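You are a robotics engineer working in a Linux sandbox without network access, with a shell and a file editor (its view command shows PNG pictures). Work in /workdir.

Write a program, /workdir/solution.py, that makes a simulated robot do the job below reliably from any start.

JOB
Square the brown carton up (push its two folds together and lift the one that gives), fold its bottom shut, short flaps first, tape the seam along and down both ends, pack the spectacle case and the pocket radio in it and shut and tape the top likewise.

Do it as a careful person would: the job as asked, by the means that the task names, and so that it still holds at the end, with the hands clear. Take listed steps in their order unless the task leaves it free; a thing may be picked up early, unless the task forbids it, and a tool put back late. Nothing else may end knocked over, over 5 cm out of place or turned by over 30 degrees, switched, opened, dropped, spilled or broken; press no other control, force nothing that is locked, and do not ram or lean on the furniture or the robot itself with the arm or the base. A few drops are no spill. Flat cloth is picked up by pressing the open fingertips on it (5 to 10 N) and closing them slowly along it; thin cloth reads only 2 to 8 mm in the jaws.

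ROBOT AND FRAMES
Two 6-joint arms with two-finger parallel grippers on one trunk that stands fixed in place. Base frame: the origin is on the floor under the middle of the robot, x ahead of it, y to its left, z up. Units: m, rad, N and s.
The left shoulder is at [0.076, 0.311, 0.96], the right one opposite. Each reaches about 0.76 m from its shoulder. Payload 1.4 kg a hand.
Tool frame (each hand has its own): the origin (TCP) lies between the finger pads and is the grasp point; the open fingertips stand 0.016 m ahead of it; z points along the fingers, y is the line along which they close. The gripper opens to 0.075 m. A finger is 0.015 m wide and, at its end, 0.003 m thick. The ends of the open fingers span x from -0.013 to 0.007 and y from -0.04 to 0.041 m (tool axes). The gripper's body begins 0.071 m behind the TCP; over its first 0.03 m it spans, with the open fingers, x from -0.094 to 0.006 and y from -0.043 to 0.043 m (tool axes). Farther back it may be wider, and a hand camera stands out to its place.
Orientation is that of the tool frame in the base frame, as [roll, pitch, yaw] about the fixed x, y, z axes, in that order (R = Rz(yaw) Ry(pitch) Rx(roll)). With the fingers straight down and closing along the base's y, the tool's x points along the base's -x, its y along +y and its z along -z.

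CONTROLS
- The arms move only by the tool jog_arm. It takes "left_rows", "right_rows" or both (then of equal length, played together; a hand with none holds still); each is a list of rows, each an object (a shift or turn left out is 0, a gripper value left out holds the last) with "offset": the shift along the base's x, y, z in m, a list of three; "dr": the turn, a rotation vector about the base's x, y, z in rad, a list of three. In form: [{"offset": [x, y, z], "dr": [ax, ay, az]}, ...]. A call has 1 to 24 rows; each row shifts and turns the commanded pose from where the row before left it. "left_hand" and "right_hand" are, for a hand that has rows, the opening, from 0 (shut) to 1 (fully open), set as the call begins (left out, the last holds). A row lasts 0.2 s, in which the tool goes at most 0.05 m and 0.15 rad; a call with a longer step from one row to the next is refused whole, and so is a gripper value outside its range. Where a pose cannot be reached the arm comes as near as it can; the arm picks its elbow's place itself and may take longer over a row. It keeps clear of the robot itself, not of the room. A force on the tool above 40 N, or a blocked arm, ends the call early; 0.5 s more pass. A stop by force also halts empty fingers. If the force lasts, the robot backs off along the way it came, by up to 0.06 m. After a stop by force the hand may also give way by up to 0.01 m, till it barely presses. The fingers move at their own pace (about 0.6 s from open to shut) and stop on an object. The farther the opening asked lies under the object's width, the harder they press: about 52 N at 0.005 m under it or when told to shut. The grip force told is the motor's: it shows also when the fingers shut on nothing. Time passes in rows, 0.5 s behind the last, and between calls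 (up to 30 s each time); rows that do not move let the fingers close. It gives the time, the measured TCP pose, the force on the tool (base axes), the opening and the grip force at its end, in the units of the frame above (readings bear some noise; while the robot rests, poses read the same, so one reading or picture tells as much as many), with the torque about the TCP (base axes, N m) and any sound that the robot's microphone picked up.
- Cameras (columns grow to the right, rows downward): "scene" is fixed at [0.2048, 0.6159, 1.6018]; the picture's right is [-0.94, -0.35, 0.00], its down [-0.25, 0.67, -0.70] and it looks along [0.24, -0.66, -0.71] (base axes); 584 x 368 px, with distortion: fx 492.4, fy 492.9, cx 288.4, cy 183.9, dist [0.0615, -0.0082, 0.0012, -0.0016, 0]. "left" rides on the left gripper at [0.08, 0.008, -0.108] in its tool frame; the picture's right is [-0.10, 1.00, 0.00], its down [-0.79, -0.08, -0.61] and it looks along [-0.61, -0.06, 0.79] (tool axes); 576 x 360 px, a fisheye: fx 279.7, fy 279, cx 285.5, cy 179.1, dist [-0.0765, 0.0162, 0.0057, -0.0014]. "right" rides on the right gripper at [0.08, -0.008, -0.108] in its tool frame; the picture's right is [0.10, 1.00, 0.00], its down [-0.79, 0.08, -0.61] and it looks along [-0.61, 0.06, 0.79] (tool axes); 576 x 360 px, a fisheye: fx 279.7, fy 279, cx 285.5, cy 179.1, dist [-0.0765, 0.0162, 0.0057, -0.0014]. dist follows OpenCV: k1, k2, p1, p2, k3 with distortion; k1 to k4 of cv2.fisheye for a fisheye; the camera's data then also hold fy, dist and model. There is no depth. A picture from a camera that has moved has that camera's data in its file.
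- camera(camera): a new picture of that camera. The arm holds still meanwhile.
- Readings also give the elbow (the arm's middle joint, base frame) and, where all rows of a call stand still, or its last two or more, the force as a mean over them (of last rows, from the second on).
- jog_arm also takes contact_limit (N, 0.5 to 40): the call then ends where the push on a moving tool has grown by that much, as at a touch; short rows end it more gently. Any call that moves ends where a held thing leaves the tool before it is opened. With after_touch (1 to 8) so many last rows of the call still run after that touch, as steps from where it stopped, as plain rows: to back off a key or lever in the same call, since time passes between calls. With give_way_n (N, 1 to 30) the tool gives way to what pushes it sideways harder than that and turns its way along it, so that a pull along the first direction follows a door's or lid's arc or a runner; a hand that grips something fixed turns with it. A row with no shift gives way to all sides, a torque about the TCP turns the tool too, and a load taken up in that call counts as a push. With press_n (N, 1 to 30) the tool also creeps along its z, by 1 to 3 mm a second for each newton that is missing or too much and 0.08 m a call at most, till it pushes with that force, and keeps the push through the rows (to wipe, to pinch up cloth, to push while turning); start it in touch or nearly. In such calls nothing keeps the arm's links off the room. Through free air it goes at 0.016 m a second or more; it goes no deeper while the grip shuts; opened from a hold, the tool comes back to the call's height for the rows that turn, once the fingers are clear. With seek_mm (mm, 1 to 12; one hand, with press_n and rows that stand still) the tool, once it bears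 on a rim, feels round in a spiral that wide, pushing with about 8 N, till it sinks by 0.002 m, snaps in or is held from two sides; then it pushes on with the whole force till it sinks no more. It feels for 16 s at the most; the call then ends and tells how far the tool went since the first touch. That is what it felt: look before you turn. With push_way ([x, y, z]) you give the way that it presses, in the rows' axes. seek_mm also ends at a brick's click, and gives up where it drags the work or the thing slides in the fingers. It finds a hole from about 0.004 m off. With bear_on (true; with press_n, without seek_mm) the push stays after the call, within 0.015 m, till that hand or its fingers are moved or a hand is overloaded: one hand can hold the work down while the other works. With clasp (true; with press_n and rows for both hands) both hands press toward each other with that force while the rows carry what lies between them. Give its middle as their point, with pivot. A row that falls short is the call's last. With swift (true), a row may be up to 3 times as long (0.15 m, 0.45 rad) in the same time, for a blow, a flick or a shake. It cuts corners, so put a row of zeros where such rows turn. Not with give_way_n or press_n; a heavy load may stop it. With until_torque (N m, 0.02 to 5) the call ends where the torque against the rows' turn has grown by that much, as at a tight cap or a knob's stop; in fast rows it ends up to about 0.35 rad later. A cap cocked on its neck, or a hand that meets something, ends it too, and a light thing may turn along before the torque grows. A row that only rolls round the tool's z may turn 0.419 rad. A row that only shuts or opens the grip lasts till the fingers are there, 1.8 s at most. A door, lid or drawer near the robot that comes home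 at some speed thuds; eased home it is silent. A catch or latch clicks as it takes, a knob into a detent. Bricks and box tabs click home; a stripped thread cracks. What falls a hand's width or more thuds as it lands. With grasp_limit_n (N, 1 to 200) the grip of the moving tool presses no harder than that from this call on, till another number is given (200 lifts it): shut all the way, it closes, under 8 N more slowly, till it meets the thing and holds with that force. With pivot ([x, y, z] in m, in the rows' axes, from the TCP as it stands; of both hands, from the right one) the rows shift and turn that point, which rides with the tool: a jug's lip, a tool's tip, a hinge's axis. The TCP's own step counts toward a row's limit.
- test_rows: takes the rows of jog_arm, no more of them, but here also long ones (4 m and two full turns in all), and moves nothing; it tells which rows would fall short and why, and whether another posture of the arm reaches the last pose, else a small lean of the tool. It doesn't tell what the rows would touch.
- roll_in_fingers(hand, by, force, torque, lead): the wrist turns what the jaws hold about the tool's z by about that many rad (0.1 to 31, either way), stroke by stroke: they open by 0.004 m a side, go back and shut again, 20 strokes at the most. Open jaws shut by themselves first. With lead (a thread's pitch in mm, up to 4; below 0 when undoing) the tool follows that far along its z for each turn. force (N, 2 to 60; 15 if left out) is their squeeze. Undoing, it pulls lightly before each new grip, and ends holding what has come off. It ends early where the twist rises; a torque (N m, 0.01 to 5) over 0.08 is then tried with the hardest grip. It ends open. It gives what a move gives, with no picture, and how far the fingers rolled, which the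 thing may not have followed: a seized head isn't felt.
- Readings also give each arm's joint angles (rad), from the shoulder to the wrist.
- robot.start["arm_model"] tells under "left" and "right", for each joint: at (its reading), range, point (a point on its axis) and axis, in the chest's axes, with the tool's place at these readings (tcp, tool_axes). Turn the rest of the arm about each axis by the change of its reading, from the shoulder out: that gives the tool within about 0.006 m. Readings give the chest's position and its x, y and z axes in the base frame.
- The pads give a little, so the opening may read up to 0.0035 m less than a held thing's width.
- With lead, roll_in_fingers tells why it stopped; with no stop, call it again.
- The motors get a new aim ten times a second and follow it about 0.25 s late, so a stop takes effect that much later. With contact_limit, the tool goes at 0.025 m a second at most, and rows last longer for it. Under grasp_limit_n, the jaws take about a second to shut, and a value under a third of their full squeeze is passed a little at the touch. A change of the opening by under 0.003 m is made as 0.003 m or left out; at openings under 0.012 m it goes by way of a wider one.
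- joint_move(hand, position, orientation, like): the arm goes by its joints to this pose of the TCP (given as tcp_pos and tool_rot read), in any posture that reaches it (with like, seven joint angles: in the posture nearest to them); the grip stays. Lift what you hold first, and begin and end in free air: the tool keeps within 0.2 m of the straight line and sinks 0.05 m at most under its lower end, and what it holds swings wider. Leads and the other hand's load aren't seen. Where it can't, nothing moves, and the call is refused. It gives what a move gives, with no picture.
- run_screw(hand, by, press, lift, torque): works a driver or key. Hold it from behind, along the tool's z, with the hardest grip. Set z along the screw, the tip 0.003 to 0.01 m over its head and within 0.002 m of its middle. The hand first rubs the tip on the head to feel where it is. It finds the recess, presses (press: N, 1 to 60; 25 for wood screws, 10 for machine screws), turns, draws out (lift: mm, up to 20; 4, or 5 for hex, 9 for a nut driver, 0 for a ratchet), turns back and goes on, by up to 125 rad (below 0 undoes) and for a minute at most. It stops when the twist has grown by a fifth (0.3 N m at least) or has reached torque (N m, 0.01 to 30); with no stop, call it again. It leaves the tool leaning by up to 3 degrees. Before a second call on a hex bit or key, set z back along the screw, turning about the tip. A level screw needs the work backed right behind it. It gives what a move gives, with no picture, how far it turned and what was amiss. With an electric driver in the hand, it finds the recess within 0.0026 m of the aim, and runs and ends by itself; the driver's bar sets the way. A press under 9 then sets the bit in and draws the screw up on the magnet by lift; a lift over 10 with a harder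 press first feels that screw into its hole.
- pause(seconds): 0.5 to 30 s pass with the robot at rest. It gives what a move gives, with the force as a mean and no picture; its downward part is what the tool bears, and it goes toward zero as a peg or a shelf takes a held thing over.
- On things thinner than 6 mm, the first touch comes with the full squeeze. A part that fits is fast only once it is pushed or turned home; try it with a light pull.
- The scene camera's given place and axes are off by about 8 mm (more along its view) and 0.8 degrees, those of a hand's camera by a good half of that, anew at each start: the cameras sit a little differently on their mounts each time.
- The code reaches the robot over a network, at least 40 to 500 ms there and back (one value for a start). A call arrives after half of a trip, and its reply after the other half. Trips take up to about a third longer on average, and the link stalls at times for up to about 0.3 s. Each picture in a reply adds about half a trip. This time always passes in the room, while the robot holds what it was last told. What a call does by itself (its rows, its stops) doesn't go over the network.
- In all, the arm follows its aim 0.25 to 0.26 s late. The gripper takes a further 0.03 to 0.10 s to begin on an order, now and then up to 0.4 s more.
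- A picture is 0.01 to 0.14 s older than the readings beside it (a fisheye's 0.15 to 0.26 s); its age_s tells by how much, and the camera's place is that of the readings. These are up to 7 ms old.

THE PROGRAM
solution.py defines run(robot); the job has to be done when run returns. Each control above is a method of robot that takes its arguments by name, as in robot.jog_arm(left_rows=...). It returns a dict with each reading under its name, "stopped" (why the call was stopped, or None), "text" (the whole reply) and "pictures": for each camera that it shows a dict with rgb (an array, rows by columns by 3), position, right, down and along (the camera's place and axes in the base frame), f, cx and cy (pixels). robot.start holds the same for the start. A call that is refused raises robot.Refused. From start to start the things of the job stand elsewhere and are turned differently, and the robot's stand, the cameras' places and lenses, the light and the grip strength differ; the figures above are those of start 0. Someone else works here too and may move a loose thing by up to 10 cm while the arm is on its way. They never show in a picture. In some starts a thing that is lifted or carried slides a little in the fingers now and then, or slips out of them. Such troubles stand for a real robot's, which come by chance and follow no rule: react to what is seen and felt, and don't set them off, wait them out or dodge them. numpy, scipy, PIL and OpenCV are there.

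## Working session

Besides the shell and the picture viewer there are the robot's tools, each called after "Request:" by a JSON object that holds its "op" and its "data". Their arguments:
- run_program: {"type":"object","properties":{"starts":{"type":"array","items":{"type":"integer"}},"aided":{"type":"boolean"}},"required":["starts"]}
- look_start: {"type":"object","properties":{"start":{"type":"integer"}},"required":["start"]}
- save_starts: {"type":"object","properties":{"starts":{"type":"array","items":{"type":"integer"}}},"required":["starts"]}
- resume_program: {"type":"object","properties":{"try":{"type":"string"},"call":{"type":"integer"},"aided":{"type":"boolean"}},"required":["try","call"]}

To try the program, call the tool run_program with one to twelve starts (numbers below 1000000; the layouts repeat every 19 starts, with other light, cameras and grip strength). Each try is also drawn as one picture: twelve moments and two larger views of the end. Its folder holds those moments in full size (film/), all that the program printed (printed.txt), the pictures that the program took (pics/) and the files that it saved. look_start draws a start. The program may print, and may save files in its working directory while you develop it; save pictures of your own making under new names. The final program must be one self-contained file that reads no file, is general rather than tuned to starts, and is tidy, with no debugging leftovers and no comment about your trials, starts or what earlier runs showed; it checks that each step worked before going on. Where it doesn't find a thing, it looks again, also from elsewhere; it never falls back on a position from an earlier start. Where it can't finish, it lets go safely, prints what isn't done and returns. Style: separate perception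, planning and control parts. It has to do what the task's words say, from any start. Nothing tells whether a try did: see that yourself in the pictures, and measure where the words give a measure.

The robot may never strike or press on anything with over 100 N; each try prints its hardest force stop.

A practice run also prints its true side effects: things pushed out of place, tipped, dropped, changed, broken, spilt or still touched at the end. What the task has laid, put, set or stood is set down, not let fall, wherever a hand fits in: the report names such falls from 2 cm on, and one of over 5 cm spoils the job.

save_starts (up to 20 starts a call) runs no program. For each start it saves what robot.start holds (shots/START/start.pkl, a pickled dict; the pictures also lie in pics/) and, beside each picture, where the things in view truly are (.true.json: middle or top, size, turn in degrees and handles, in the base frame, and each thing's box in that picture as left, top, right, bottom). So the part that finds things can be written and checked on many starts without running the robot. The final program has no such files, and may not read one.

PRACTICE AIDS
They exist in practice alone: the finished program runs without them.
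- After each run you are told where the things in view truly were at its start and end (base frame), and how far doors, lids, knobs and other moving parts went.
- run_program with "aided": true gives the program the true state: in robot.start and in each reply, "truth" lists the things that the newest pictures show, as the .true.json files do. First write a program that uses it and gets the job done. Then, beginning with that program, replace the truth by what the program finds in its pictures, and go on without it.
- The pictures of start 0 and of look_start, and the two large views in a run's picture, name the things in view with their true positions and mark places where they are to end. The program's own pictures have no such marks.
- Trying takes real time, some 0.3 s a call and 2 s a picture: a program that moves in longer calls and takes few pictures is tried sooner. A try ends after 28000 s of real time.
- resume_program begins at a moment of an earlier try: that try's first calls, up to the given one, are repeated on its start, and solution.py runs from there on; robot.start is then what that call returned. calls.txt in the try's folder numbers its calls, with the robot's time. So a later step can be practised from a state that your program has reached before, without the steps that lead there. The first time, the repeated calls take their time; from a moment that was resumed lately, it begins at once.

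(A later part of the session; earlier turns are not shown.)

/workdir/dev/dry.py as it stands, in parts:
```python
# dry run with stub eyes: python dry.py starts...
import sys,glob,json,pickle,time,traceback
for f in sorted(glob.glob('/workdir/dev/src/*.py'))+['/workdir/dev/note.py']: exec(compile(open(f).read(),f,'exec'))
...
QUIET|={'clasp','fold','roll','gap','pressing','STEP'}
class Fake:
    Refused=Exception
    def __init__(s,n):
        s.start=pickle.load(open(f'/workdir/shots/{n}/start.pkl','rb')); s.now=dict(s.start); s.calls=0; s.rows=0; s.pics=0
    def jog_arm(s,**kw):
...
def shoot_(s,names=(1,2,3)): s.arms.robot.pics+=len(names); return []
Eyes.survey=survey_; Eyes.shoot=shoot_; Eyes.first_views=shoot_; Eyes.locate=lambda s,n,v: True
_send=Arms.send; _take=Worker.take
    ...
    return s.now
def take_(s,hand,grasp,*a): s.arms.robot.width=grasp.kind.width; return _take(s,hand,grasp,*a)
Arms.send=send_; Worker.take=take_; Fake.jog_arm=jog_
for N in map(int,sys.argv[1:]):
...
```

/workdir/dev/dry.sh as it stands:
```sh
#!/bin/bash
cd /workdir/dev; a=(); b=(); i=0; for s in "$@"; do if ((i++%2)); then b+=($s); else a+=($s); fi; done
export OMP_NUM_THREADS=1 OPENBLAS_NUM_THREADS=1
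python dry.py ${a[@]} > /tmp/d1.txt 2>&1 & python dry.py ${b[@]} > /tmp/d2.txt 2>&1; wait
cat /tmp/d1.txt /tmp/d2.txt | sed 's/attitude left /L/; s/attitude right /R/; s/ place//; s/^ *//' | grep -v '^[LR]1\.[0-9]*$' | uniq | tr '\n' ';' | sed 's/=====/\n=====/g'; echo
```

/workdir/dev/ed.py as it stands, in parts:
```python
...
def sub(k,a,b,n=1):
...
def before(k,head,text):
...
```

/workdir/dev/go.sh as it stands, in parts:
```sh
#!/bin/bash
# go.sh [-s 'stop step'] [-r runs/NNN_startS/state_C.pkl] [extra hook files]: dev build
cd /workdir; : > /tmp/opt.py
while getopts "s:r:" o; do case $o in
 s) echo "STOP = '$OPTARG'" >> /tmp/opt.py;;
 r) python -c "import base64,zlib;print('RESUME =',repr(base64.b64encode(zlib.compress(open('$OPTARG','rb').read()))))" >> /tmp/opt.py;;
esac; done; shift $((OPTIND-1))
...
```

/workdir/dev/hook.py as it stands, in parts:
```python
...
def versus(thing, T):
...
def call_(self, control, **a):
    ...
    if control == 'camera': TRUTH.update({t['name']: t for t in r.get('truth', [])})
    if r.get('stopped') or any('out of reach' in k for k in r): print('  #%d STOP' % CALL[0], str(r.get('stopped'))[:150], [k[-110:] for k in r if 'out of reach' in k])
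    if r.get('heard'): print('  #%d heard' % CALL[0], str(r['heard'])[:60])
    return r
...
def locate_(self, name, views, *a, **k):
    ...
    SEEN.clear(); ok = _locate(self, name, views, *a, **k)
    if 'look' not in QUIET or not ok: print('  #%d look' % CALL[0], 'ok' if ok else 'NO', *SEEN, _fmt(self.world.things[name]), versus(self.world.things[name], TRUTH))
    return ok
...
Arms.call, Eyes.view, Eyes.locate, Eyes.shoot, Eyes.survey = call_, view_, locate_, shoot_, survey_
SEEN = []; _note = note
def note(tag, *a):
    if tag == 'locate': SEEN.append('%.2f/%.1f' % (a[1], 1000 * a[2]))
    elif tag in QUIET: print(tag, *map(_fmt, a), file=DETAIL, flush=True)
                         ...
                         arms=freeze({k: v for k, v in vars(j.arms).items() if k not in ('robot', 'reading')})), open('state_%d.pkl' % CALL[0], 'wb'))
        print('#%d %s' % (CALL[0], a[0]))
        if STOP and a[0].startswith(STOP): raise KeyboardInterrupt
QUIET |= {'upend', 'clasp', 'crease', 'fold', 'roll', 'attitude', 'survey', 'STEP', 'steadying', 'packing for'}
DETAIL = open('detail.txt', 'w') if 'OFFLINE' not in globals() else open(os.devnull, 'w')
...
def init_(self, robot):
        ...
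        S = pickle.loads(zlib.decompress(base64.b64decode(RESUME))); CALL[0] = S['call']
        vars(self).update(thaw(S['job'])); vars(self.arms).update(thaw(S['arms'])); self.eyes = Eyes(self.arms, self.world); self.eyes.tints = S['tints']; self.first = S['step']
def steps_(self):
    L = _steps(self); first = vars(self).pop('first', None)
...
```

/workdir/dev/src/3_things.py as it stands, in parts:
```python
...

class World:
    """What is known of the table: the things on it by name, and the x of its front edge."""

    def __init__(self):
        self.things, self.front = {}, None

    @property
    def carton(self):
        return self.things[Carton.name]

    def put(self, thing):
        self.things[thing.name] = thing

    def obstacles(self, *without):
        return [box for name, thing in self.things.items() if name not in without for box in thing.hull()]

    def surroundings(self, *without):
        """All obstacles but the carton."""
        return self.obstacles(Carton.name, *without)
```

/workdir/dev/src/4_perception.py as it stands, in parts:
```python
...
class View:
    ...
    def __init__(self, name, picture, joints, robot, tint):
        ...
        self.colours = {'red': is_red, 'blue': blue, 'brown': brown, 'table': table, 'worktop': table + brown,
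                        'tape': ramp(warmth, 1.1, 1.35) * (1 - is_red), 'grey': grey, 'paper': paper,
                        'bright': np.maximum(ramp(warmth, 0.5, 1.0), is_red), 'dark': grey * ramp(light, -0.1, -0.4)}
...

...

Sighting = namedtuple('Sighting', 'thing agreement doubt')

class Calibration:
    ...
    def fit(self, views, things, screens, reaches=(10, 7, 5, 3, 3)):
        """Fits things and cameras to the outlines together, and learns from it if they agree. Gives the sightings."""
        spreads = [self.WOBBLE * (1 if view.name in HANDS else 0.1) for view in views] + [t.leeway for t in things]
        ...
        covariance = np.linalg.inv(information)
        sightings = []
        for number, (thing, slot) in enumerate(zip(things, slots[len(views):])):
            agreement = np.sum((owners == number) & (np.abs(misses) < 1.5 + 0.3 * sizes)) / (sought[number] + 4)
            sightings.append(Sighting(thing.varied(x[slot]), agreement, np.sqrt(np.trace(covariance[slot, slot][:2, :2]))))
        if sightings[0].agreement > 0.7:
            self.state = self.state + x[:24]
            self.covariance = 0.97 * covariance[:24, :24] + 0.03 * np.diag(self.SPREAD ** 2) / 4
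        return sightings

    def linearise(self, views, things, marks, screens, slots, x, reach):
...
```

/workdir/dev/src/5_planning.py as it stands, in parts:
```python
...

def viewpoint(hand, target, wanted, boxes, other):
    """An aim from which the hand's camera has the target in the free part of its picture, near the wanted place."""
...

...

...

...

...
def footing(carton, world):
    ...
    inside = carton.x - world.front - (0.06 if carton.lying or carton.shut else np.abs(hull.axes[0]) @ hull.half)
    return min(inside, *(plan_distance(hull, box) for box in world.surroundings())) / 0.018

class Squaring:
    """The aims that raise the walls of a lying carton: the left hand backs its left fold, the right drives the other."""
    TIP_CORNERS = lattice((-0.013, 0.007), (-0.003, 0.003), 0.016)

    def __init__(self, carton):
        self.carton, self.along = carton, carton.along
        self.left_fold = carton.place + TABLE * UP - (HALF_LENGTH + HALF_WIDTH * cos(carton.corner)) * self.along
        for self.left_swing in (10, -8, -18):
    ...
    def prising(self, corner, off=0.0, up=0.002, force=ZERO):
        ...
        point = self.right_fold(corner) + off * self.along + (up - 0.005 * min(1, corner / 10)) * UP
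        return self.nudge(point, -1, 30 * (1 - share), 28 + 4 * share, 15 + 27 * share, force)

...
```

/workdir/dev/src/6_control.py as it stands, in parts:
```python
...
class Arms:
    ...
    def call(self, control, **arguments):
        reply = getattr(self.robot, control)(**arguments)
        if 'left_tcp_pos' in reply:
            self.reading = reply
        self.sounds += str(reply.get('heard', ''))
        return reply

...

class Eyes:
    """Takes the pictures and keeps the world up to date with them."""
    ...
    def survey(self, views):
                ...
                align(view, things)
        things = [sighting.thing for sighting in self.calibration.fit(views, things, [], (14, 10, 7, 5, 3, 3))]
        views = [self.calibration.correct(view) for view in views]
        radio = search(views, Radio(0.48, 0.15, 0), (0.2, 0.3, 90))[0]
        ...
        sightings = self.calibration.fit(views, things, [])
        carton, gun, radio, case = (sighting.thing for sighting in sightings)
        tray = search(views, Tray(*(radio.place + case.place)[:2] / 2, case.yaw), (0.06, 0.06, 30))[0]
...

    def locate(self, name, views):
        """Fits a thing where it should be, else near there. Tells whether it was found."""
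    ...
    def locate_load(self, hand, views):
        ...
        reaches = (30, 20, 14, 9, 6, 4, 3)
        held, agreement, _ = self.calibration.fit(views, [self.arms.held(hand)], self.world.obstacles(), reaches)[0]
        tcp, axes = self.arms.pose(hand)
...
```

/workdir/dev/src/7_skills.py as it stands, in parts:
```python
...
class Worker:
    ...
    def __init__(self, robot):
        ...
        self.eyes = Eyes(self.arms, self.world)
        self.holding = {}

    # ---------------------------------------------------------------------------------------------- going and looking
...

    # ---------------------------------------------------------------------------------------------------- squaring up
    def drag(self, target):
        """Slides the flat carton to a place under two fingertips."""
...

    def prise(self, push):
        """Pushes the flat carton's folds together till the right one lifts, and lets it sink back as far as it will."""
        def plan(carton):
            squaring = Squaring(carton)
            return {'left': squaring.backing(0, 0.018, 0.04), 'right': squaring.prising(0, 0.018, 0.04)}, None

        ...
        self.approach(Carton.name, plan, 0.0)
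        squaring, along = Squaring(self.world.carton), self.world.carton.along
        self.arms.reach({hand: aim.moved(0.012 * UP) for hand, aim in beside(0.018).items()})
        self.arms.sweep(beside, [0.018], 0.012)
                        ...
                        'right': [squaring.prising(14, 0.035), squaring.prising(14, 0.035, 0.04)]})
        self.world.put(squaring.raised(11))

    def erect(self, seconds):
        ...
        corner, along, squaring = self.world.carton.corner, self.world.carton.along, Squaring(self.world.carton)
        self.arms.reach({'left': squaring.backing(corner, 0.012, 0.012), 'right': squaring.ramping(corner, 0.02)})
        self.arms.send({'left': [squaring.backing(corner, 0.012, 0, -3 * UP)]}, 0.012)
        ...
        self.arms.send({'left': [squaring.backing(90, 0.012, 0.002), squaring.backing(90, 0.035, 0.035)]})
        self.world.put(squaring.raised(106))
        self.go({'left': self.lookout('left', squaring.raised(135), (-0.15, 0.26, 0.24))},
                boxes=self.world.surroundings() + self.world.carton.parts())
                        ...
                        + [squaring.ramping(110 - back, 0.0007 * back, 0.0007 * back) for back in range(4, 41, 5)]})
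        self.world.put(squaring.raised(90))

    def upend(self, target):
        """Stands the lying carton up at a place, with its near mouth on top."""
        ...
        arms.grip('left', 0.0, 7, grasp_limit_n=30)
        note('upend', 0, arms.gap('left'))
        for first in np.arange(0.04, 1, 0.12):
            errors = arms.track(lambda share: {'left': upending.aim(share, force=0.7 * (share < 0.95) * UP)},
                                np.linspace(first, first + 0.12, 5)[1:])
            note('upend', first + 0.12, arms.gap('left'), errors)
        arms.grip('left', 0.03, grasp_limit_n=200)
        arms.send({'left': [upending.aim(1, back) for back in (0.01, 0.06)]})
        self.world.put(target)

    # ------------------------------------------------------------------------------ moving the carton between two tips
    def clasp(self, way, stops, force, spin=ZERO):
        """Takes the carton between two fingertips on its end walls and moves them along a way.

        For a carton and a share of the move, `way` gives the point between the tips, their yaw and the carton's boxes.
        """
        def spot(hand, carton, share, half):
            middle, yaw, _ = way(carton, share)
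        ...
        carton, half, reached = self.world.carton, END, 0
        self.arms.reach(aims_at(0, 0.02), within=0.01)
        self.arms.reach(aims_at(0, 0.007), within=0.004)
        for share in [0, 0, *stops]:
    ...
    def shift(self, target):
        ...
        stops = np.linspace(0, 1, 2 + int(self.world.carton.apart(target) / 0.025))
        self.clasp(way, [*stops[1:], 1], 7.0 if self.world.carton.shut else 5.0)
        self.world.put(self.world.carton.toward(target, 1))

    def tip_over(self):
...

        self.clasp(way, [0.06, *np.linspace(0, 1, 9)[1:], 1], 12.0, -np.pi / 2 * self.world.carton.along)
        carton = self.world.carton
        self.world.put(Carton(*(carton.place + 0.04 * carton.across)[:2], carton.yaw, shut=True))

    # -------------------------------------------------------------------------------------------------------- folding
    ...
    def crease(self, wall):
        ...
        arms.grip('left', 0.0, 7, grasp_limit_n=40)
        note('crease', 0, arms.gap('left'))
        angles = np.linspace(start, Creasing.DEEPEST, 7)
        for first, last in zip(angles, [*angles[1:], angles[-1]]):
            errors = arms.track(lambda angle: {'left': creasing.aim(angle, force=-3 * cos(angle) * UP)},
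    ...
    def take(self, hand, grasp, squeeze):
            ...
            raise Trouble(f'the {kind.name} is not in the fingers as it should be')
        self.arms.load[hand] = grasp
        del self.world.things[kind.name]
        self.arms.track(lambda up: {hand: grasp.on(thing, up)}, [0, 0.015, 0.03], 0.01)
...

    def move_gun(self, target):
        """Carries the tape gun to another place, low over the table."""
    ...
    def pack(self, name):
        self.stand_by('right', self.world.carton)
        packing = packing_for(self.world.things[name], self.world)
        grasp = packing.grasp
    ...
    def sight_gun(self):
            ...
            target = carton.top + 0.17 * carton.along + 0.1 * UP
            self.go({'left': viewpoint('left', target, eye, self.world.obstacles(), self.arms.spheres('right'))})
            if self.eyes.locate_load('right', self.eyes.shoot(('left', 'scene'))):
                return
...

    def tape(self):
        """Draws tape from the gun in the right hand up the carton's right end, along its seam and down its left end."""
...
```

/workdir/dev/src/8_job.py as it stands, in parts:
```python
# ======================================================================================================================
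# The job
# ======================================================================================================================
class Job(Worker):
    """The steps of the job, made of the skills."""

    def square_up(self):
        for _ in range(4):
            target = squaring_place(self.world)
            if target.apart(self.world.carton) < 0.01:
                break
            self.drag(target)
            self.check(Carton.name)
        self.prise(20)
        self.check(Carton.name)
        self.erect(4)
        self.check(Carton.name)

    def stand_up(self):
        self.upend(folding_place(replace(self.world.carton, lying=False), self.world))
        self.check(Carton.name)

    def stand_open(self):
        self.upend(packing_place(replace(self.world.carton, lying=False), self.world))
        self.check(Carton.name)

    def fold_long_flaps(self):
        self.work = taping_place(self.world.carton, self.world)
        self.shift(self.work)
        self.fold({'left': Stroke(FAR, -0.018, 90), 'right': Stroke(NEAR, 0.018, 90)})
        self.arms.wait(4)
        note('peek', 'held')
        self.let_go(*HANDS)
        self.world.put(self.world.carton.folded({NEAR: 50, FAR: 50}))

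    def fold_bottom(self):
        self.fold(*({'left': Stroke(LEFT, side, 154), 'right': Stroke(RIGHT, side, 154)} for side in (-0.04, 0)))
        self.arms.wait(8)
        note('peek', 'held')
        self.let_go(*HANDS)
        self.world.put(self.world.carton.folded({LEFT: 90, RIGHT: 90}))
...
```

```bash
cd /workdir/dev; cat > /tmp/e.py <<'E'
from ed import *
# ---- world
put(3,'class World','''
class World:
    """What is known of the table: the things on it by name, the x of its front edge, and the places to be kept free.

    After a move that may have failed, a thing has other states in which it may be, until it is seen again.
    """

    def __init__(self):
        self.things, self.otherwise, self.front, self.reserved = {}, {}, None, []

    @property
    def carton(self):
        return self.things[Carton.name]

    def put(self, thing, *otherwise):
        self.things[thing.name], self.otherwise[thing.name] = thing, otherwise

    def obstacles(self, *without):
        return [box for name, thing in self.things.items() if name not in without for box in thing.hull()]

    def surroundings(self, *without):
        """All obstacles but the carton."""
        return self.obstacles(Carton.name, *without)
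''')
sub(5,"for box in world.surroundings())) / 0.018","for box in world.surroundings() + world.reserved)) / 0.018")
# ---- perception
sub(4,"Sighting = namedtuple('Sighting', 'thing agreement doubt')","Sighting = namedtuple('Sighting', 'thing agreement doubt lesson')")
sub(4,'''Fits things and cameras to the outlines together, and learns from it if they agree. Gives the sightings."""''','''Fits things and cameras to the outlines together. Gives the sightings."""''')
sub(4,"""        sightings = []
""","""        lesson, sightings = (self.state + x[:24], covariance[:24, :24]), []
""")
sub(4,"""            sightings.append(Sighting(thing.varied(x[slot]), agreement, np.sqrt(np.trace(covariance[slot, slot][:2, :2]))))
        if sightings[0].agreement > 0.7:
            self.state = self.state + x[:24]
            self.covariance = 0.97 * covariance[:24, :24] + 0.03 * np.diag(self.SPREAD ** 2) / 4
        return sightings
""","""            doubt = np.sqrt(np.trace(covariance[slot, slot][:2, :2]))
            sightings.append(Sighting(thing.varied(x[slot]), agreement, doubt, lesson))
        return sightings

    def learn(self, sighting):
        \"\"\"Keeps what a sighting tells of the errors, if the model and the pictures agree well.\"\"\"
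        if sighting.agreement > 0.7:
            self.state, covariance = sighting.lesson
            self.covariance = 0.97 * covariance + 0.03 * np.diag(self.SPREAD ** 2) / 4
""")
sub(4,"""'tape': ramp(warmth, 1.1, 1.35) * (1 - is_red), 'grey': grey, 'paper': paper,""","""'warmth': np.float32(warmth), 'paper': paper,""")
before(4,'Sighting = ','''def taped_spots(views, carton):
    """For spots along a shut carton's seam: whether they are in view, and whether tape lies on both flaps there."""
    own = lattice(np.linspace(-0.098, 0.098, 11), (-0.058, 0.058, -0.007, 0.007), RIM)
    points, seen, taped = (carton.centre + own @ carton.axes.T).reshape(-1, 4, 3), False, False
    for view in views:
        pixels = view.project(points)
        warmth = view.shade('warmth', pixels)
        open_view = ((view.shade('brown', pixels) > 0.3) & (view.shade('clear', pixels) > 0.5)).all(1)
        open_view &= unit(view.place - points[:, 0])[:, 2] > 0.3
        seen, taped = seen | open_view, taped | open_view & (warmth[:, 2:].min(1) - warmth[:, :2].mean(1) > 0.2)
    return seen, taped
''')
# ---- control
sub(6,"""        things = [sighting.thing for sighting in self.calibration.fit(views, things, [], (14, 10, 7, 5, 3, 3))]
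""","""        sightings = self.calibration.fit(views, things, [], (14, 10, 7, 5, 3, 3))
        self.calibration.learn(sightings[0])
        things = [sighting.thing for sighting in sightings]
""")
sub(6,"""        carton, gun, radio, case = (""","""        self.calibration.learn(sightings[0])
        carton, gun, radio, case = (""")
put(6,'    def locate(','''
    def sighting(self, views, guess, screens, spread=None):
        """Fits a thing to the views, after a search within a spread if one is given."""
        views = [self.calibration.correct(view) for view in views]
        guess = search(views, guess, spread)[0] if spread else guess
        return self.calibration.fit(views, [guess], screens, (20, 14, 9, 6, 4, 3))[0]

    def locate(self, name, views):
        """Fits a thing where it should be, else near there, in each state that it may be in. Tells if it was found."""
        guesses, screens = (self.world.things[name], *self.world.otherwise[name]), self.world.obstacles(name)
        screens += [box for hand in HANDS if self.arms.load[hand] for box in self.arms.held(hand).parts()]
        found = []
        for spread in (None, (0.12, 0.12, 35)):
            found += [self.sighting(views, guess, screens, spread) for guess in guesses]
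            best = max(found, key=lambda sighting: sighting.agreement * (sighting.doubt < 0.009))
            note('locate', name, found[-len(guesses):])
            if best.agreement > 0.78:
                break
        if best.agreement < 0.55 or best.doubt >= 0.009:
            return False
        self.calibration.learn(best)
        self.world.put(best.thing)
        return True
''')
sub(6,"held, agreement, _ = self","held, agreement, _, _ = self")
sub(6,"""        reply = getattr(self.robot, control)(**arguments)
""","""        try:
            reply = getattr(self.robot, control)(**arguments)
        except self.robot.Refused as refusal:
            raise Trouble(f'the robot refused a call: {refusal}') from None
""")
before(6,'class Eyes','''class Roller:
    """Runs the tape gun's roller over a carton by feel. `felt` is how far the carton has proved to be off its place."""

    def __init__(self, arms, seam):
        self.arms, self.seam, self.felt = arms, seam, ZERO

    def roll(self, *stations, feel=ZERO, step=0.01):
        """Rolls through the stations, feeling for the carton in the direction `feel`. Gives the sounds on the way."""
        def aims_at(station):
            aim = self.seam.rolling(*station)
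            return {'right': aim.moved(self.felt, aim.force)}

        self.arms.sounds = ''
        error = self.arms.track(aims_at, stations * (2 if len(stations) == 1 else 1), step, feel)['right']
        self.felt = self.felt + feel * np.clip(error @ feel, -0.008, 0.008)
        note('roll', stations[-1], error @ self.seam.carton.axes, self.felt @ self.seam.carton.axes, self.arms.sounds)
        return self.arms.sounds

    def roll_each(self, stations, **options):
        return ''.join(self.roll(station, **options) for station in stations)
''')
# ---- planning
before(5,'def viewpoint','''def way_out(hand, tcp, axes, shape, boxes, other):
    """The shift that gets a hand clear of what it touches: back along its fingers and up, unless that is barred."""
    arm, liked = ARMS[hand], unit(0.7 * UP - axes[:, 2])

    def score(ways):
        q, margin = arm.solve(tcp + unit(ways)[:, None] * np.array([[0.015], [0.035], [0.06]]), axes)
        free = np.minimum(room(arm.spheres(q, shape), boxes, other).min(-1), 0.025)
        return free.mean(-1) / 0.01 + np.minimum(10 * margin.min(-1), 1) + unit(ways) @ liked

    return 0.06 * unit(maximise(score, liked, [0.6] * 3, 48, 4)[1])
''')
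# ---- skills
sub(7,"""    # ---------------------------------------------------------------------------------------------------- squaring up
""",'''    def recover(self):
        """Frees the hands after something has gone wrong. A thing that is still in the fingers stays there."""
        arms, world = self.arms, self.world
        self.holding.clear()
        arms.wait(1)
        for hand in HANDS:
            grasp = arms.load[hand]
            if grasp and abs(arms.gap(hand) - grasp.kind.width) > 0.006:
                held, arms.load[hand] = arms.held(hand), None
                world.put(grasp.kind(*held.centre[:2], bearing(held.axes[:, 0])))
            arms.aim[hand], arms.bias[hand] = Aim(*arms.pose(hand), at=ZERO), np.zeros(6)
        arms.send({hand: [arms.aim[hand]] for hand in HANDS}, 0.01)
        boxes = [box for thing in world.things.values() for box in thing.parts()]
        for hand in HANDS:
            if not arms.load[hand] and arms.gap(hand) > 0.001:
                arms.grip(hand, min(arms.gap(hand) + 0.015, OPEN), grasp_limit_n=200)
            if room(arms.spheres(hand), world.obstacles()).min() < 0.025:
                shift = way_out(hand, *arms.pose(hand), arms.shape(hand), boxes, arms.spheres(OTHER[hand]))
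                arms.send({hand: [arms.aim[hand].moved(shift)]}, 0.012)

    # ---------------------------------------------------------------------------------------------------- squaring up
''')
sub(7,"def prise(self, push):","def prise(self, push, attitude):")
sub(7,"squaring = Squaring(carton)\n            return {'left': squaring.backing(0, 0.018, 0.04), 'right': squaring.prising","squaring = Squaring(carton, attitude)\n            return {'left': squaring.backing(0, 0.018, 0.04), 'right': squaring.prising")
sub(7,"squaring, along = Squaring(self.world.carton), self.world.carton.along\n","squaring, along = Squaring(self.world.carton, attitude), self.world.carton.along\n        self.world.put(squaring.raised(11), squaring.raised(2), squaring.raised(30))\n")
sub(7,"        self.world.put(squaring.raised(11))\n","")
sub(5,"""    def __init__(self, carton):
        self.carton, self.along = carton, carton.along
        self.left_fold""","""    def __init__(self, carton, prising_attitude=PRISING_ATTITUDES[0]):
        self.carton, self.along, self.prising_attitude = carton, carton.along, np.array(prising_attitude)
        self.left_fold""")
sub(5,"    TIP_CORNERS = lattice((-0.013, 0.007), (-0.003, 0.003), 0.016)\n","    TIP_CORNERS = lattice((-0.013, 0.007), (-0.003, 0.003), 0.016)\n    PRISING_ATTITUDES = ((30, 28, 15), (50, 25, 10), (65, 22, 0))\n")
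sub(5,"return self.nudge(point, -1, 30 * (1 - share), 28 + 4 * share, 15 + 27 * share, force)","return self.nudge(point, -1, *((1 - share) * self.prising_attitude + share * np.array([0, 32, 42])), force)")
sub(7,"""        self.arms.reach({'left': squaring.backing(corner, 0.012, 0.012)""","""        self.world.put(*map(squaring.raised, (106, 80, 55, 30, 11)))
        self.arms.reach({'left': squaring.backing(corner, 0.012, 0.012)""")
sub(7,"        self.world.put(squaring.raised(106))\n","")
sub(7,"self.world.put(squaring.raised(90))","self.world.put(*map(squaring.raised, (88, 60, 30, 11)))")
sub(7,"""        note('upend', 0, arms.gap('left'))
""","""        note('upend', 0, arms.gap('left'))
        self.feel_card('left')
        self.world.put(target, upending.carton, replace(target, lying=True))
""")
sub(7,"""        arms.send({'left': [upending.aim(1, back) for back in (0.01, 0.06)]})
        self.world.put(target)
""","""        arms.send({'left': [upending.aim(1, back) for back in (0.01, 0.06)]})
""")
before(7,'    def upend','''    def feel_card(self, hand):
        if not 0.001 < self.arms.gap(hand) < 2 * CARD:
            raise Trouble('the flap is not between the fingers')
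''')
sub(7,"""        note('crease', 0, arms.gap('left'))
""","""        note('crease', 0, arms.gap('left'))
        self.feel_card('left')
""")
sub(7,"""        self.clasp(way, [0.06, *np.linspace(0, 1, 9)[1:], 1], 12.0, -np.pi / 2 * self.world.carton.along)
        carton = self.world.carton
        self.world.put(Carton(*(carton.place + 0.04 * carton.across)[:2], carton.yaw, shut=True))
""","""        def outcome(carton):
            return Carton(*(carton.place + 0.04 * carton.across)[:2], carton.yaw, shut=True)

        self.clasp(way, outcome, [0.06, *np.linspace(0, 1, 9)[1:], 1], 12.0, -np.pi / 2 * self.world.carton.along)
""")
sub(7,"""        self.clasp(way, [*stops[1:], 1], 7.0 if self.world.carton.shut else 5.0)
        self.world.put(self.world.carton.toward(target, 1))
""","""        self.clasp(way, lambda carton: carton.toward(target, 1), [*stops[1:], 1], 7.0 if self.world.carton.shut else 5.0)
""")
sub(7,"def clasp(self, way, stops, force, spin=ZERO):","def clasp(self, way, outcome, stops, force, spin=ZERO):")
sub(7,"""the point between the tips, their yaw and the carton's boxes.
""","""the point between the tips, their yaw and the carton's boxes.
        For a carton, `outcome` gives what it should be after the move.
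""")
sub(7,"""        self.arms.reach(aims_at(0, 0.02), within=0.01)
""","""        self.world.put(outcome(carton), carton)
        self.arms.reach(aims_at(0, 0.02), within=0.01)
""")
put(7,'    def move_gun','''
    def move_gun(self, plan):
        """Carries the tape gun low over the table to the place that a plan gives for it."""
        if self.arms.load['right']:
            self.lay_back('right')
        gun = self.take('right', CARRYING, 200)
        target = plan(gun)
        self.arms.track(lambda share: {'right': CARRYING.on(gun.toward(target, share), 0.03)}, np.linspace(0, 1, 9))
        self.lay('right', target)
        if self.check(Gun.name).apart(target) > 0.03:
            raise Trouble('the tape gun does not lie where it should')
''')
before(7,'    def move_gun','''    def lay_back(self, hand):
        """Lays the thing in the hand down where it was taken."""
        self.go({hand: self.arms.load[hand].on(self.taken[hand], 0.1)})
        self.lay(hand, self.taken[hand])
''')
sub(7,"        self.holding = {}\n","        self.holding, self.taken = {}, {}\n")
sub(7,"        self.arms.load[hand] = grasp\n","        self.arms.load[hand], self.taken[hand] = grasp, thing\n")
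sub(7,"""        self.stand_by('right', self.world.carton)
        packing = packing_for""","""        if self.arms.load['left']:
            self.lay_back('left')
        self.stand_by('right', self.world.carton)
        packing = packing_for""")
sub(7,"self.arms.spheres('right'))})\n            if self.eyes.locate_load","self.arms.spheres('right'))}, OPEN)\n            if self.eyes.locate_load")
put(7,'    def tape','''
    def press_shut(self):
        """Presses both long flaps down with the left hand's open fingers, and keeps them there."""
        self.approach(Carton.name, lambda carton: ({'left': Seam(carton).pressing(0.075)}, None), 0.05)
        arms, carton, seam = self.arms, self.world.carton, Seam(self.world.carton)
        arms.reach({'left': seam.pressing(0.055)})
        for up, force in ((0.04, 1), (0.025, 5), (0.007, 8)):
            arms.send({'left': [seam.pressing(up, -force * UP)] * 2}, 0.01)
        error = arms.send({'left': [seam.pressing(0.003, 1.5 * seam.along - 11 * UP)]})['left']
        note('pressing', error @ seam.carton.axes)
        self.holding['left'] = [seam.pressing(0, -4 * UP), seam.pressing(0.02), seam.pressing(0.03).moved(-0.04 * seam.along)]
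        self.world.put(carton.folded(dict.fromkeys(range(4), 90)), carton)
        if abs(error[2]) > 0.012:
            raise Trouble('the long flaps do not shut')

    def start_tape(self, roller):
        """Sticks the tape low on the right end wall, and draws it up and over the edge."""
        along, wall, over, low = roller.seam.along, Seam.WALL, Seam.OVER, Seam.LOW
        roller.roll((0.18, 0.03, 80), (0.17, -0.02, 80), step=0.02)
        for push in (4.5, 5.5, 6.5):
            roller.roll_each([(place, low, 80) for place in (0.155, 0.145, 0.135)], step=0.02)
            sounds = roller.roll_each([(wall, low, 80, -force) for force in (2, 3.5, push)], feel=along, step=0.007)
            sounds += roller.roll_each([(wall, up, 80, -push, 1) for up in (-0.035, -0.022)], feel=along)
            if 'rip' in sounds and 'snap' not in sounds:
                break
            roller.roll((wall, -0.022, 80), (0.155, -0.022, 80))
        else:
            raise Trouble('the tape does not stick')
        sounds = roller.roll((wall, -0.01, 80, -4.5, 1), feel=along)
        sounds += roller.roll((wall, -0.005, 80, -2, 1), (wall, 0.004, 80, -1, 1), (0.119, over, 80, -1, 0),
                              (0.105, over, 80, -1, -2), (0.1, over, 80, -1, -4), feel=UP)
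        return sounds + roller.roll_each([(place, over, 79, -1, -6) for place in (0.085, 0.07)], feel=UP)

    def run_tape(self, roller):
        """Draws the tape along the seam and down the left end wall; the left hand makes way and holds from the side."""
        seam, wall, over = roller.seam, Seam.WALL, Seam.OVER
        steadying = Seam(self.world.carton, seam.grasp).steadying(self.world.surroundings())
        self.let_go('left')
        self.go({'left': steadying.moved(0.06 * seam.carton.across + 0.02 * UP)}, 0.0)
        dips = ((0.06, 70), (0.045, 61), (0.03, 52), (0.005, 45), (-0.02, 40), (-0.045, 37), (-0.07, 35))
        sounds = roller.roll_each([(place, over, dip, -1, -7) for place, dip in dips], feel=UP)
        self.arms.reach({'left': steadying.moved(0.02 * UP)}, within=0.01)
        self.arms.send({'left': [steadying.moved(ZERO, -force * UP) for force in (2, 10)]}, 0.01)
        self.holding['left'] = [steadying, steadying.moved(0.03 * UP)]
        sounds += roller.roll_each([(-0.09, over, 33, -1, -5), (-0.105, over, 31, -1, -5)], feel=UP)
        sounds += roller.roll((-0.11, over, 30, -1, -2), (-0.12, 0.011, 30, -1, -1), (-0.128, 0.002, 29, 0, -1),
                              (-0.127, -0.008, 28, 1, -1))
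        pushes = ((-0.01, 3), (-0.02, 4.5), (-0.033, 4.5))
        return sounds + roller.roll_each([(-wall, up, 28, push, -1) for up, push in pushes], feel=seam.along)

    def cut_tape(self, roller):
        """Tilts the tape gun on the left end wall till its blade cuts the tape, and takes both hands off."""
        wall, low = Seam.WALL, Seam.LOW
        stations = [(low, 28, 4.5), *((low, dip, 3.5) for dip in (36, 44, 52, 58)), (low + 0.012, 60, 2), (-0.02, 62, 1)]
        for up, dip, push in stations:
            cut = 'snap' in roller.roll((-wall, up, dip, push, -1), feel=roller.seam.along)
            if cut:
                break
        sounds = roller.roll((-wall, up, dip), (-0.15, -0.04, 56), (-0.16, 0.0, 56), (-0.16, 0.05, 56))
        self.let_go('left')
        if not cut and 'snap' not in sounds:
            raise Trouble('the tape is not cut')

    def tape(self):
        """Draws tape from the gun in the right hand up the carton's right end, along its seam and down its left end."""
        self.sight_gun()
        self.press_shut()
        roller = Roller(self.arms, Seam(self.world.carton, self.arms.load['right']))
        sounds = self.start_tape(roller) + self.run_tape(roller)
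        self.cut_tape(roller)
        if 'snap' in sounds:
            raise Trouble('the tape has parted on the way')

    def check_tape(self):
        """Looks whether the flaps stay shut and tape covers the whole seam."""
        for offset in ((-0.17, 0.2, 0.24), (-0.08, 0.14, 0.3)):
            for hand in HANDS:
                self.go({hand: self.lookout(hand, self.world.carton, offset)})
            views = self.eyes.shoot()
            if self.eyes.locate(Carton.name, views):
                seen, taped = taped_spots([self.eyes.calibration.correct(view) for view in views], self.world.carton)
                note('taped', ''.join('T' if t else 'x' if s else '.' for s, t in zip(seen, taped)))
                if min(self.world.carton.flaps[NEAR:]) > 75 and taped.sum() >= max(seen.sum() - 1, 8):
                    return
        raise Trouble('the seam is not seen to be taped')
''')
open('src/8_job.py','w').write('''# ======================================================================================================================
# The job
# ======================================================================================================================
class Job(Worker):
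    """The steps of the job, made of the skills. Each step goes on from the state that the things are found in."""
    TRIES = 4

    def __init__(self, robot):
        super().__init__(robot)
        self.gun_home, self.prisings = None, 0

    def open_up(self):
        """Gets the flat carton's folds apart; each time with the fingertips held in another way."""
        for _ in range(3):
            target = squaring_place(self.world)
            if target.apart(self.world.carton) < 0.01:
                break
            self.drag(target)
            self.check(Carton.name)
        self.prisings += 1
        self.prise(min(19 + self.prisings, 23), Squaring.PRISING_ATTITUDES[(self.prisings - 1) % 3])

    def square_up(self):
        for _ in range(6):
            corner = self.world.carton.corner
            if corner > 86:
                return
            self.open_up() if corner < 6.5 else self.erect(4)
            self.check(Carton.name)
        raise Trouble('the carton does not stay square')

    def stand_up(self, place):
        if self.world.carton.lying:
            self.upend(place(replace(self.world.carton, lying=False), self.world))
            if self.check(Carton.name).lying:
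                raise Trouble('the carton does not stand')

    def move_carton(self, place):
        """Slides the carton to the place that a plan gives for it, unless it is there."""
        target = place(self.world.carton, self.world)
        for within in (0.012, 0.03, 0.03):
            if self.world.carton.apart(target) < within:
                return
            self.shift(target)
            self.check(Carton.name)

    def fold_long_flaps(self):
        self.move_carton(taping_place)
        self.fold({'left': Stroke(FAR, -0.018, 90), 'right': Stroke(NEAR, 0.018, 90)})
        self.arms.wait(4)
        note('peek', 'held')
        self.let_go(*HANDS)
        self.world.put(self.world.carton.folded({NEAR: 50, FAR: 50}), self.world.carton.folded({NEAR: 10, FAR: 10}))
        if min(self.check(Carton.name).flaps[NEAR:]) < 36:
            raise Trouble('the long flaps do not stay folded')

    def fold_bottom(self):
        if max(self.world.carton.flaps[NEAR:]) < 20:
            self.fold(*({'left': Stroke(LEFT, side, 154), 'right': Stroke(RIGHT, side, 154)} for side in (-0.04, 0)))
            self.arms.wait(8)
            note('peek', 'held')
            self.let_go(*HANDS)
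            self.world.put(self.world.carton.folded({LEFT: 90, RIGHT: 90}))
        self.fold_long_flaps()

    def fold_top(self):
        if max(self.world.carton.flaps[NEAR:]) < 20:
            self.move_carton(folding_place)
            self.fold(*({'left': Stroke(LEFT, side, 157), 'right': Stroke(RIGHT, -0.033, 106, 6)} for side in (-0.04, 0)))
            self.arms.wait(8)
            note('peek', 'held')
            self.let_go('left')
            self.world.put(self.world.carton.folded({LEFT: 92}))
            self.crease(FAR)
            self.let_go('right')
            self.world.put(self.world.carton.folded({RIGHT: 90}))
        if self.world.carton.flaps[NEAR] < 20:
            self.crease(NEAR)
        note('peek', 'both')
        self.fold_long_flaps()

    def park_gun(self):
        """Turns the tape gun on the table so that it can be taken for taping."""
        def plan(gun):
            if self.gun_home is None:
                self.gun_home, self.world.reserved = gun, gun.hull()
            return parking_place(gun, self.world.carton, self.world)

        self.move_gun(plan)

    def seal(self):
        if not self.arms.load['right']:
            gun = self.take('right', TAPING, 200)
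            self.arms.send({'right': [TAPING.on(gun, 0.1)]})
        self.tape()
        self.lay_back('right')
        self.check_tape()

    def turn_over(self):
        if not self.world.carton.lying:
            self.move_carton(tipping_place)
            self.tip_over()
            if not self.check(Carton.name).lying:
                raise Trouble('the carton does not lie on its side')

    def clear_hands(self):
        for hand in HANDS:
            if self.arms.load[hand]:
                self.lay_back(hand)
            self.stand_by(hand, self.world.carton)

    def steps(self):
        return [('finding the things', self.survey),
                ('squaring the carton up', self.square_up),
                ('standing it bottom up', lambda: self.stand_up(folding_place)),
                ('folding the bottom shut', self.fold_bottom),
                ('laying the tape gun ready', self.park_gun),
                ('taping the bottom', self.seal),
                ('turning the carton over', self.turn_over),
                ('standing it on its bottom', lambda: self.stand_up(packing_place)),
                ('packing the spectacle case', lambda: self.pack(Case.name)),
                ('packing the pocket radio', lambda: self.pack(Radio.name)),
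                ('folding the top shut', self.fold_top),
                ('taping the top', self.seal),
                ('putting the tape gun back', lambda: self.move_gun(lambda gun: self.gun_home)),
                ('taking the hands clear', self.clear_hands)]

    def persist(self, step):
        """Does a step; where it goes wrong, frees the hands, looks again and tries anew. Tells whether it got done."""
        for attempt in range(self.TRIES):
            try:
                if attempt:
                    self.recover()
                    if Carton.name in self.world.things:
                        self.check(Carton.name)
                step()
                return True
            except Trouble as trouble:
                note('TROUBLE', trouble)
                print(f'Trouble: {trouble}.')
        return False

    def give_up(self):
        """Lets go safely and leaves the tape gun where it belongs."""
        self.persist(self.recover)
        if self.gun_home is not None:
            self.persist(lambda: self.move_gun(lambda gun: self.gun_home))
        if Carton.name in self.world.things:
            self.persist(self.clear_hands)


def run(robot):
    job = Job(robot)
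    steps = job.steps()
    for number, (name, step) in enumerate(steps):
        note('STEP', name)
        if not job.persist(step):
            job.give_up()
            print('Not done: ' + '; '.join(name for name, _ in steps[number:]) + '.')
            return
    print('The carton is packed and taped.')
''')
s=open('hook.py').read()
s=s.replace("if tag == 'locate': SEEN.append('%.2f/%.1f' % (a[1], 1000 * a[2]))","""if tag == 'locate': SEEN.append(','.join('%.2f/%.1f' % (s.agreement, 1000 * s.doubt) for s in a[1]))
    elif tag == 'TROUBLE':
        both('#%d TROUBLE' % CALL[0], [f.name for f in traceback.extract_tb(a[0].__traceback__)[1:] if f.name not in ('<lambda>', 'follow', 'send', 'sweep', 'track')]); TROUBLES.append(1)
        if len(TROUBLES) >= MOST: raise KeyboardInterrupt""")
s=s.replace("SEEN = []; _note","def both(*a): print(*a); print(*a, file=DETAIL, flush=True)\nTROUBLES = []; MOST = 3\nSEEN = []; _note")
s=s.replace("    if 'look' not in QUIET or not ok: print('  #%d look' % CALL[0], 'ok' if ok else 'NO', *SEEN, _fmt(self.world.things[name]), versus(self.world.things[name], TRUTH))",
"    (both if not ok or 'look' not in QUIET else lambda *a: print(*a, file=DETAIL, flush=True))('  #%d look' % CALL[0], 'ok' if ok else 'NO', *SEEN, _fmt(self.world.things[name]), versus(self.world.things[name], TRUTH))")
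s=s.replace("print('  #%d STOP'","both('  #%d STOP'")
s=s.replace("if r.get('heard'): print('  #%d heard' % CALL[0], str(r['heard'])[:60])","if r.get('heard') and str(r['heard']).replace('rip', '').replace('snap', '').strip(', '): both('  #%d heard' % CALL[0], str(r['heard'])[:60])")
s=s.replace("        print('#%d %s' % (CALL[0], a[0]))\n","        print('#%d %s' % (CALL[0], a[0][:12]), end=' ')\n")
s=s.replace("'steadying', 'packing for'}","'steadying', 'packing for', 'look', 'gap', 'pressing', 'strokes', 'upending', 'creasing', 'peek', 'squaring place', 'folding place', 'taping place', 'tipping place', 'parking place', 'packing place'}")
s=s.replace("self.first = S['step']","self.first = S['step']\n        for n in self.world.things: self.world.otherwise.setdefault(n, ())")
open('hook.py','w').write(s)
s=open('dry.py').read()
s=s.replace("Eyes.locate=lambda s,n,v: True","""Eyes.locate_load=lambda *a: True; Worker.check_tape=lambda s: s.go({h:s.lookout(h,s.world.carton,(-.17,.2,.24)) for h in HANDS}); Worker.feel_card=lambda *a: None
def loc_(s,n,v):
    t=s.world.things[n]
    if n=='carton' and t.lying and t.corner>86: t=replace(t,corner=90)
    s.world.put(t); return True
Eyes.locate=loc_
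_roll=Roller.roll
def roll_(s,*st,**k): _roll(s,*st,**k); return 'snap' if st[0][2]==58 else 'rip'
Roller.roll=roll_""").replace("Refused=Exception","Refused=KeyError").replace("'STEP'}","'STEP','upend','crease','peek'}")
open('dry.py','w').write(s)
E
PYTHONPATH=. python /tmp/e.py; cd ..; dev/go.sh; time dev/dry.sh 0 1 2 3 4 5 | cut -c1-1500
```

```text
===== 0;squaring 0.933 (0.481 -0.155 -93.4) -2.84 10 10;L1.32 [0 0 0];R1.32 [0 0 0];squaring 0.999 (0.481 -0.156 -93.4) 1 10 10;folding 0.998 (0.421 -0.131 -80);upending 0.722 (54.3 -10.9 18.5);FAIL TypeError("'>' not supported between instances of 'function' and 'float'") ['persist:136', '<lambda>:115', 'stand_up:34', 'upend:211', 'track:100', 'sweep:96', 'send_:46', '<genexpr>:46', 'spheres:36', 'shape:33'];37 calls 390 rows 24 pictures 3 s;
===== 2;squaring 0.815 (0.446 -0.28 -90.8) -2.76 10 30;L0.944 (-0.292 7.52 0.628);R1.32 [0 0 0];squaring 0.933 (0.446 -0.28 -90.8) 0.933 10 30;folding 0.851 (0.46 -0.173 -80.2);upending 0.618 (66.3 -13.6 13.5);FAIL TypeError("'>' not supported between instances of 'function' and 'float'") ['persist:136', '<lambda>:115', 'stand_up:34', 'upend:211', 'track:100', 'sweep:96', 'send_:46', '<genexpr>:46', 'spheres:36', 'shape:33'];39 calls 410 rows 24 pictures 3 s;
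===== 4;squaring 0.851 (0.462 -0.259 -90.1) -0.899 10 30;L1.03 (-0.428 7.99 -1.5);R1.32 [0 0 0];squaring 0.933 (0.462 -0.259 -90.1) 0.933 10 30;folding 0.894 (0.455 -0.137 -80);upending 0.776 (61.8 -17.5 16.2);FAIL TypeError("'>' not supported between instances of 'function' and 'float'") ['persist:136', '<lambda>:115', 'stand_up:34', 'upend:211', 'track:100', 'sweep:96', 'send_:46', '<genexpr>:46', 'spheres:36', 'shape:33'];38 calls 411 rows 24 pictures 3 s;
===== 1;squaring 0.876 (0.464 -0.273 -85.2) -1.14 10 30;L1.21 (-0.499 8.58 1.41);R1.32 [0 0 0];squaring 0.931 (0.463 -0.274 -84.7) 0.933 10 30;folding 0.801 (0.471 -0.193 -80.1);upending 0.469 (71.3 -8.97 12.5);FAIL TypeError("'>' not supported between instances of 'function' and 'float'") ['persist:136', '<lambda>:115', 'stand_up:34', 'upend:211', 'track:100', 'sweep:96', 'send_:46', '<genexpr>:46', 'spheres:36', 'shape:33'];37 calls 411 rows 24 pictures 3 s;
===== 3;squaring 0.663 (0.435 -0.358 -97.9) -2.1 -18 30;L0.899 (-2.47 3.67 -5.72);R1.32 [0 0 0];squaring 0.745 (0.424 -0.358 -99.9) 0.758 -18 30;folding 0.797 (0.426 -0.231 -80);!! right margin 0.07 cmd 0.07 offset 0.000 travel go stand_by;upending 0.591 (67.8 -12.2 9.9);FAIL TypeError("'>' not supported between instances of 'function' and 'float'") ['persist:136', '<lambda>:115', 'stand_up:34', 'upend:211', 'track:100', 'sweep:96', 'send_:46', '<genexpr>:46', 'spheres:36', 'shape:33'];38 calls 419 rows 24 pictures 3 s;
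===== 5;squaring 0.967 (0.501 -0.0962 -89) 0.22 10 0;L1.32 [0 0 0];R1.32 [0 0 0];squaring 1.03 (0.5 -0.096 -89) 1.03 10 0;folding 0.858 (0.467 -0.124 -80.1);upending 0.375 (60.6 -9.37 18.1);!! left margin 0.01 cmd 0.01 offset 0.001 travel go approach;!! left margin 0.06 cmd 0.06 offset 0.000 sweep track reach;FAIL TypeError("'>' not supported between instances of 'function' and 'float'") ['persist:136', '<lambda>:115', 'stand_up:34', 'upend:211', 'track:100', 'sweep:96', 'send_:46', '<genexpr>:46', 'spheres:36', 'shape:33'];38 calls 386 rows 24 pictures 2 s;
real	0m9.059s
user	0m16.768s
sys	0m0.665s
```

```bash
cd /workdir; python - <<'E'
s=open('dev/dry.py').read()
s=s.replace("s.calls=0; s.rows=0;","s.width=0.003; s.calls=0; s.rows=0;")
s=s.replace("def take_(s,hand,grasp,*a): s.arms.robot.width=grasp.kind.width; return _take(s,hand,grasp,*a)","def take_(s,hand,grasp,*a):\n    s.arms.robot.width=grasp.kind.width; r=_take(s,hand,grasp,*a); s.arms.robot.width=0.003; return r")
s=s.replace("class Fake:","""_n=note; STEP=['']
def note(tag,*a):
    if tag=='STEP': STEP[0]=a[0]
    if tag=='TROUBLE': print('TROUBLE',STEP[0][:14],[f.name for f in traceback.extract_tb(a[0].__traceback__)[2:]]); raise SystemError(str(a[0]))
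    v=a[1] if tag=='attitude' else min(a[1]) if tag=='strokes' else max(a[0]) if tag=='packing for' else a[0] if a else 9
    if tag not in QUIET and isinstance(v,float) and v<float(os.environ.get('LOW',0.5)): print('['+STEP[0][:12]+']',tag,*(map(_fmt,a[:2]) if tag!='strokes' else [_fmt(v)]))
class Fake:""").replace("import sys,","import os,sys,")
open('dev/dry.py','w').write(s)
E
time dev/dry.sh $(seq 0 18) | cut -c1-900
```

```text
===== 0;!! left margin 0.69 cmd 0.76 offset 0.079 press_shut tape seal;[folding the ] R0.475;[folding the ] strokes 0.475;[folding the ] L0.465;[folding the ] R0.475;[folding the ] strokes 0.465;[folding the ] creasing 0.4 76;!! left margin 0.71 cmd 0.77 offset 0.082 press_shut tape seal;The carton is packed and taped.;408 calls 2932 rows 124 pictures 26 s;
===== 2;[folding the ] L-0.0422;[folding the ] strokes -0.0422;!! left margin 0.62 cmd 0.67 offset 0.078 press_shut tape seal;!! left margin 0.63 cmd 0.70 offset 0.098 press_shut tape seal;TROUBLE taping the bot ['tape', 'run_tape', 'go', 'travel'];FAIL SystemError('the left hand finds no way to [ 0.53 -0.02  0.93]') ['persist:139', 'note:9'];138 calls 1097 rows 56 pictures 12 s;
===== 4;!! left margin 0.01 cmd 0.01 offset 0.001 let_go fold_bottom persist;!! left margin 0.03 cmd 0.03 offset 0.000 travel go approach;TROUBLE laying the tap ['move_gun', 'take_', 'take', 'approach', 'go', 'travel'];FAIL SystemError('the right hand finds no way to [ 0.52 -0.61  0.84]') ['persist:139', 'note:9'];94 calls 842 rows 42 pictures 10 s;
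===== 6;!! hands 0.024 track roll;[folding the ] R0.475;[folding the ] strokes 0.475;[folding the ] L0.465;[folding the ] R0.475;[folding the ] strokes 0.465;[folding the ] creasing 0.4 76;!! left margin 0.71 cmd 0.77 offset 0.082 press_shut tape seal;The carton is packed and taped.;402 calls 2865 rows 118 pictures 25 s;
===== 8;[standing it ] upending 0.215 (50.8 2.63 17.9);!! left margin 0.01 cmd 0.01 offset 0.000 travel go approach;!! left margin 0.06 cmd 0.06 offset 0.000 sweep track reach;!! left margin 0.07 cmd 0.07 offset 0.006 sweep track upend;!! left margin 0.05 cmd 0.05 offset 0.006 sweep track upend;[folding the ] R0.475;[folding the ] strokes 0.475;[folding the ] L0.465;[folding the ] R0.475;[folding the ] strokes 0.465;[folding the ] creasing 0.4 76;!! left margin 0.71 cmd 0.77 offset 0.082 press_shut tape seal;The carton is packed and taped.;407 calls 2873 rows 124 pictures 25 s;
===== 10;FAIL KeyError(10) ['persist:136', 'survey:32', 'survey_:29'];2 calls 11 rows 3 pictures 0 s;
===== 12;!! right margin 0.08 cmd 0.08 offset 0.000 travel go survey;FAIL KeyError(12) ['persist:136', 'survey:32', 'survey_:29'];2 calls 17 rows 3 pictures 0 s;
===== 14;FAIL KeyError(14) ['persist:136', 'survey:32', 'survey_:29'];2 calls 19 rows 3 pictures 0 s;
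===== 16;FAIL KeyError(16) ['persist:136', 'survey:32', 'survey_:29'];2 calls 18 rows 3 pictures 0 s;
===== 18;FAIL KeyError(18) ['persist:136', 'survey:32', 'survey_:29'];2 calls 17 rows 3 pictures 0 s;
===== 1;[standing it ] upending 0.469 (71.3 -8.97 12.5);[folding the ] L-0.0412;[folding the ] strokes -0.0412;[folding the ] L0.464;[folding the ] strokes 0.464;!! left margin 0.04 cmd 0.04 offset 0.000 let_go fold_bottom persist;!! left margin 0.08 cmd 0.08 offset 0.000 travel go approach;TROUBLE laying the tap ['move_gun', 'take_', 'take', 'approach', 'go', 'travel'];FAIL SystemError('the right hand finds no way to [ 0.52 -0.68  0.84]') ['persist:139', 'note:9'];96 calls 857 rows 42 pictures 11 s;
===== 3;!! right margin 0.07 cmd 0.07 offset 0.000 travel go stand_by;[folding the ] L-0.16;[folding the ] strokes -0.16;[folding the ] L0.409;[folding the ] strokes 0.409;!! left margin 0.04 cmd 0.04 offset 0.000 let_go fold_bottom persist;!! left margin 0.54 cmd 0.59 offset 0.090 press_shut tape seal;!! left margin 0.55 cmd 0.61 offset 0.115 press_shut tape seal;!! left margin 0.06 cmd 0.06 offset 0.000 travel go run_tape;[standing it ] packing -0.535 (0.312 -0.202 -39.5);!! left margin -0.08 cmd 0.01 offset 0.033 sweep track reach;!! left margin 0.08 cmd 0.08 offset 0.008 sweep track reach;!! left margin 0.03 cmd 0.03 offset 0.000 lay pack <lambda>;!! left margin -0.08 cmd 0.01 offset 0.038 pack <lambda> persist;!! left margin -0.08 cmd 0.01 offset 0.033 sweep track reach;!! left margin 0.06 cmd 0.06 offset 0.000 lay pack <lambda>;!! left margin -0.08 cmd 0.01 offset 0.040 pack <lambd
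===== 5;[standing it ] upending 0.375 (60.6 -9.37 18.1);!! left margin 0.01 cmd 0.01 offset 0.001 travel go approach;!! left margin 0.06 cmd 0.06 offset 0.000 sweep track reach;!! left margin 0.02 cmd 0.02 offset 0.000 let_go fold_bottom persist;!! left margin 0.04 cmd 0.04 offset 0.000 travel go approach;!! left margin 0.66 cmd 0.72 offset 0.091 press_shut tape seal;!! left margin 0.08 cmd 0.08 offset 0.000 travel go run_tape;[folding the ] R0.483;[folding the ] strokes 0.483;[folding the ] L0.491;[folding the ] R0.483;[folding the ] strokes 0.483;[folding the ] creasing 0.496 76;!! left margin 0.71 cmd 0.77 offset 0.082 press_shut tape seal;The carton is packed and taped.;410 calls 2897 rows 124 pictures 26 s;
===== 7;!! right margin 0.06 cmd 0.06 offset 0.000 travel go survey;[folding the ] R0.475;[folding the ] strokes 0.475;[folding the ] L0.465;[folding the ] R0.475;[folding the ] strokes 0.465;[folding the ] creasing 0.4 76;!! left margin 0.71 cmd 0.77 offset 0.082 press_shut tape seal;The carton is packed and taped.;407 calls 2933 rows 124 pictures 25 s;
===== 9;[folding the ] R0.475;[folding the ] strokes 0.475;[folding the ] L0.465;[folding the ] R0.475;[folding the ] strokes 0.465;[folding the ] creasing 0.4 76;[taping the t] steadying 0.173 (-0.14 0.0677 -32.4 57.9 47.6);!! hands 0.012 track roll;!! hands 0.006 cut_tape tape;The carton is packed and taped.;405 calls 2905 rows 124 pictures 26 s;
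===== 11;FAIL KeyError(11) ['persist:136', 'survey:32', 'survey_:29'];2 calls 19 rows 3 pictures 0 s;
===== 13;FAIL KeyError(13) ['persist:136', 'survey:32', 'survey_:29'];2 calls 16 rows 3 pictures 0 s;
===== 15;FAIL KeyError(15) ['persist:136', 'survey:32', 'survey_:29'];2 calls 16 rows 3 pictures 0 s;
===== 17;FAIL KeyError(17) ['persist:136', 'survey:32', 'survey_:29'];2 calls 18 rows 3 pictures 0 s;
real	1m55.018s
user	3m28.650s
sys	0m3.896s
```

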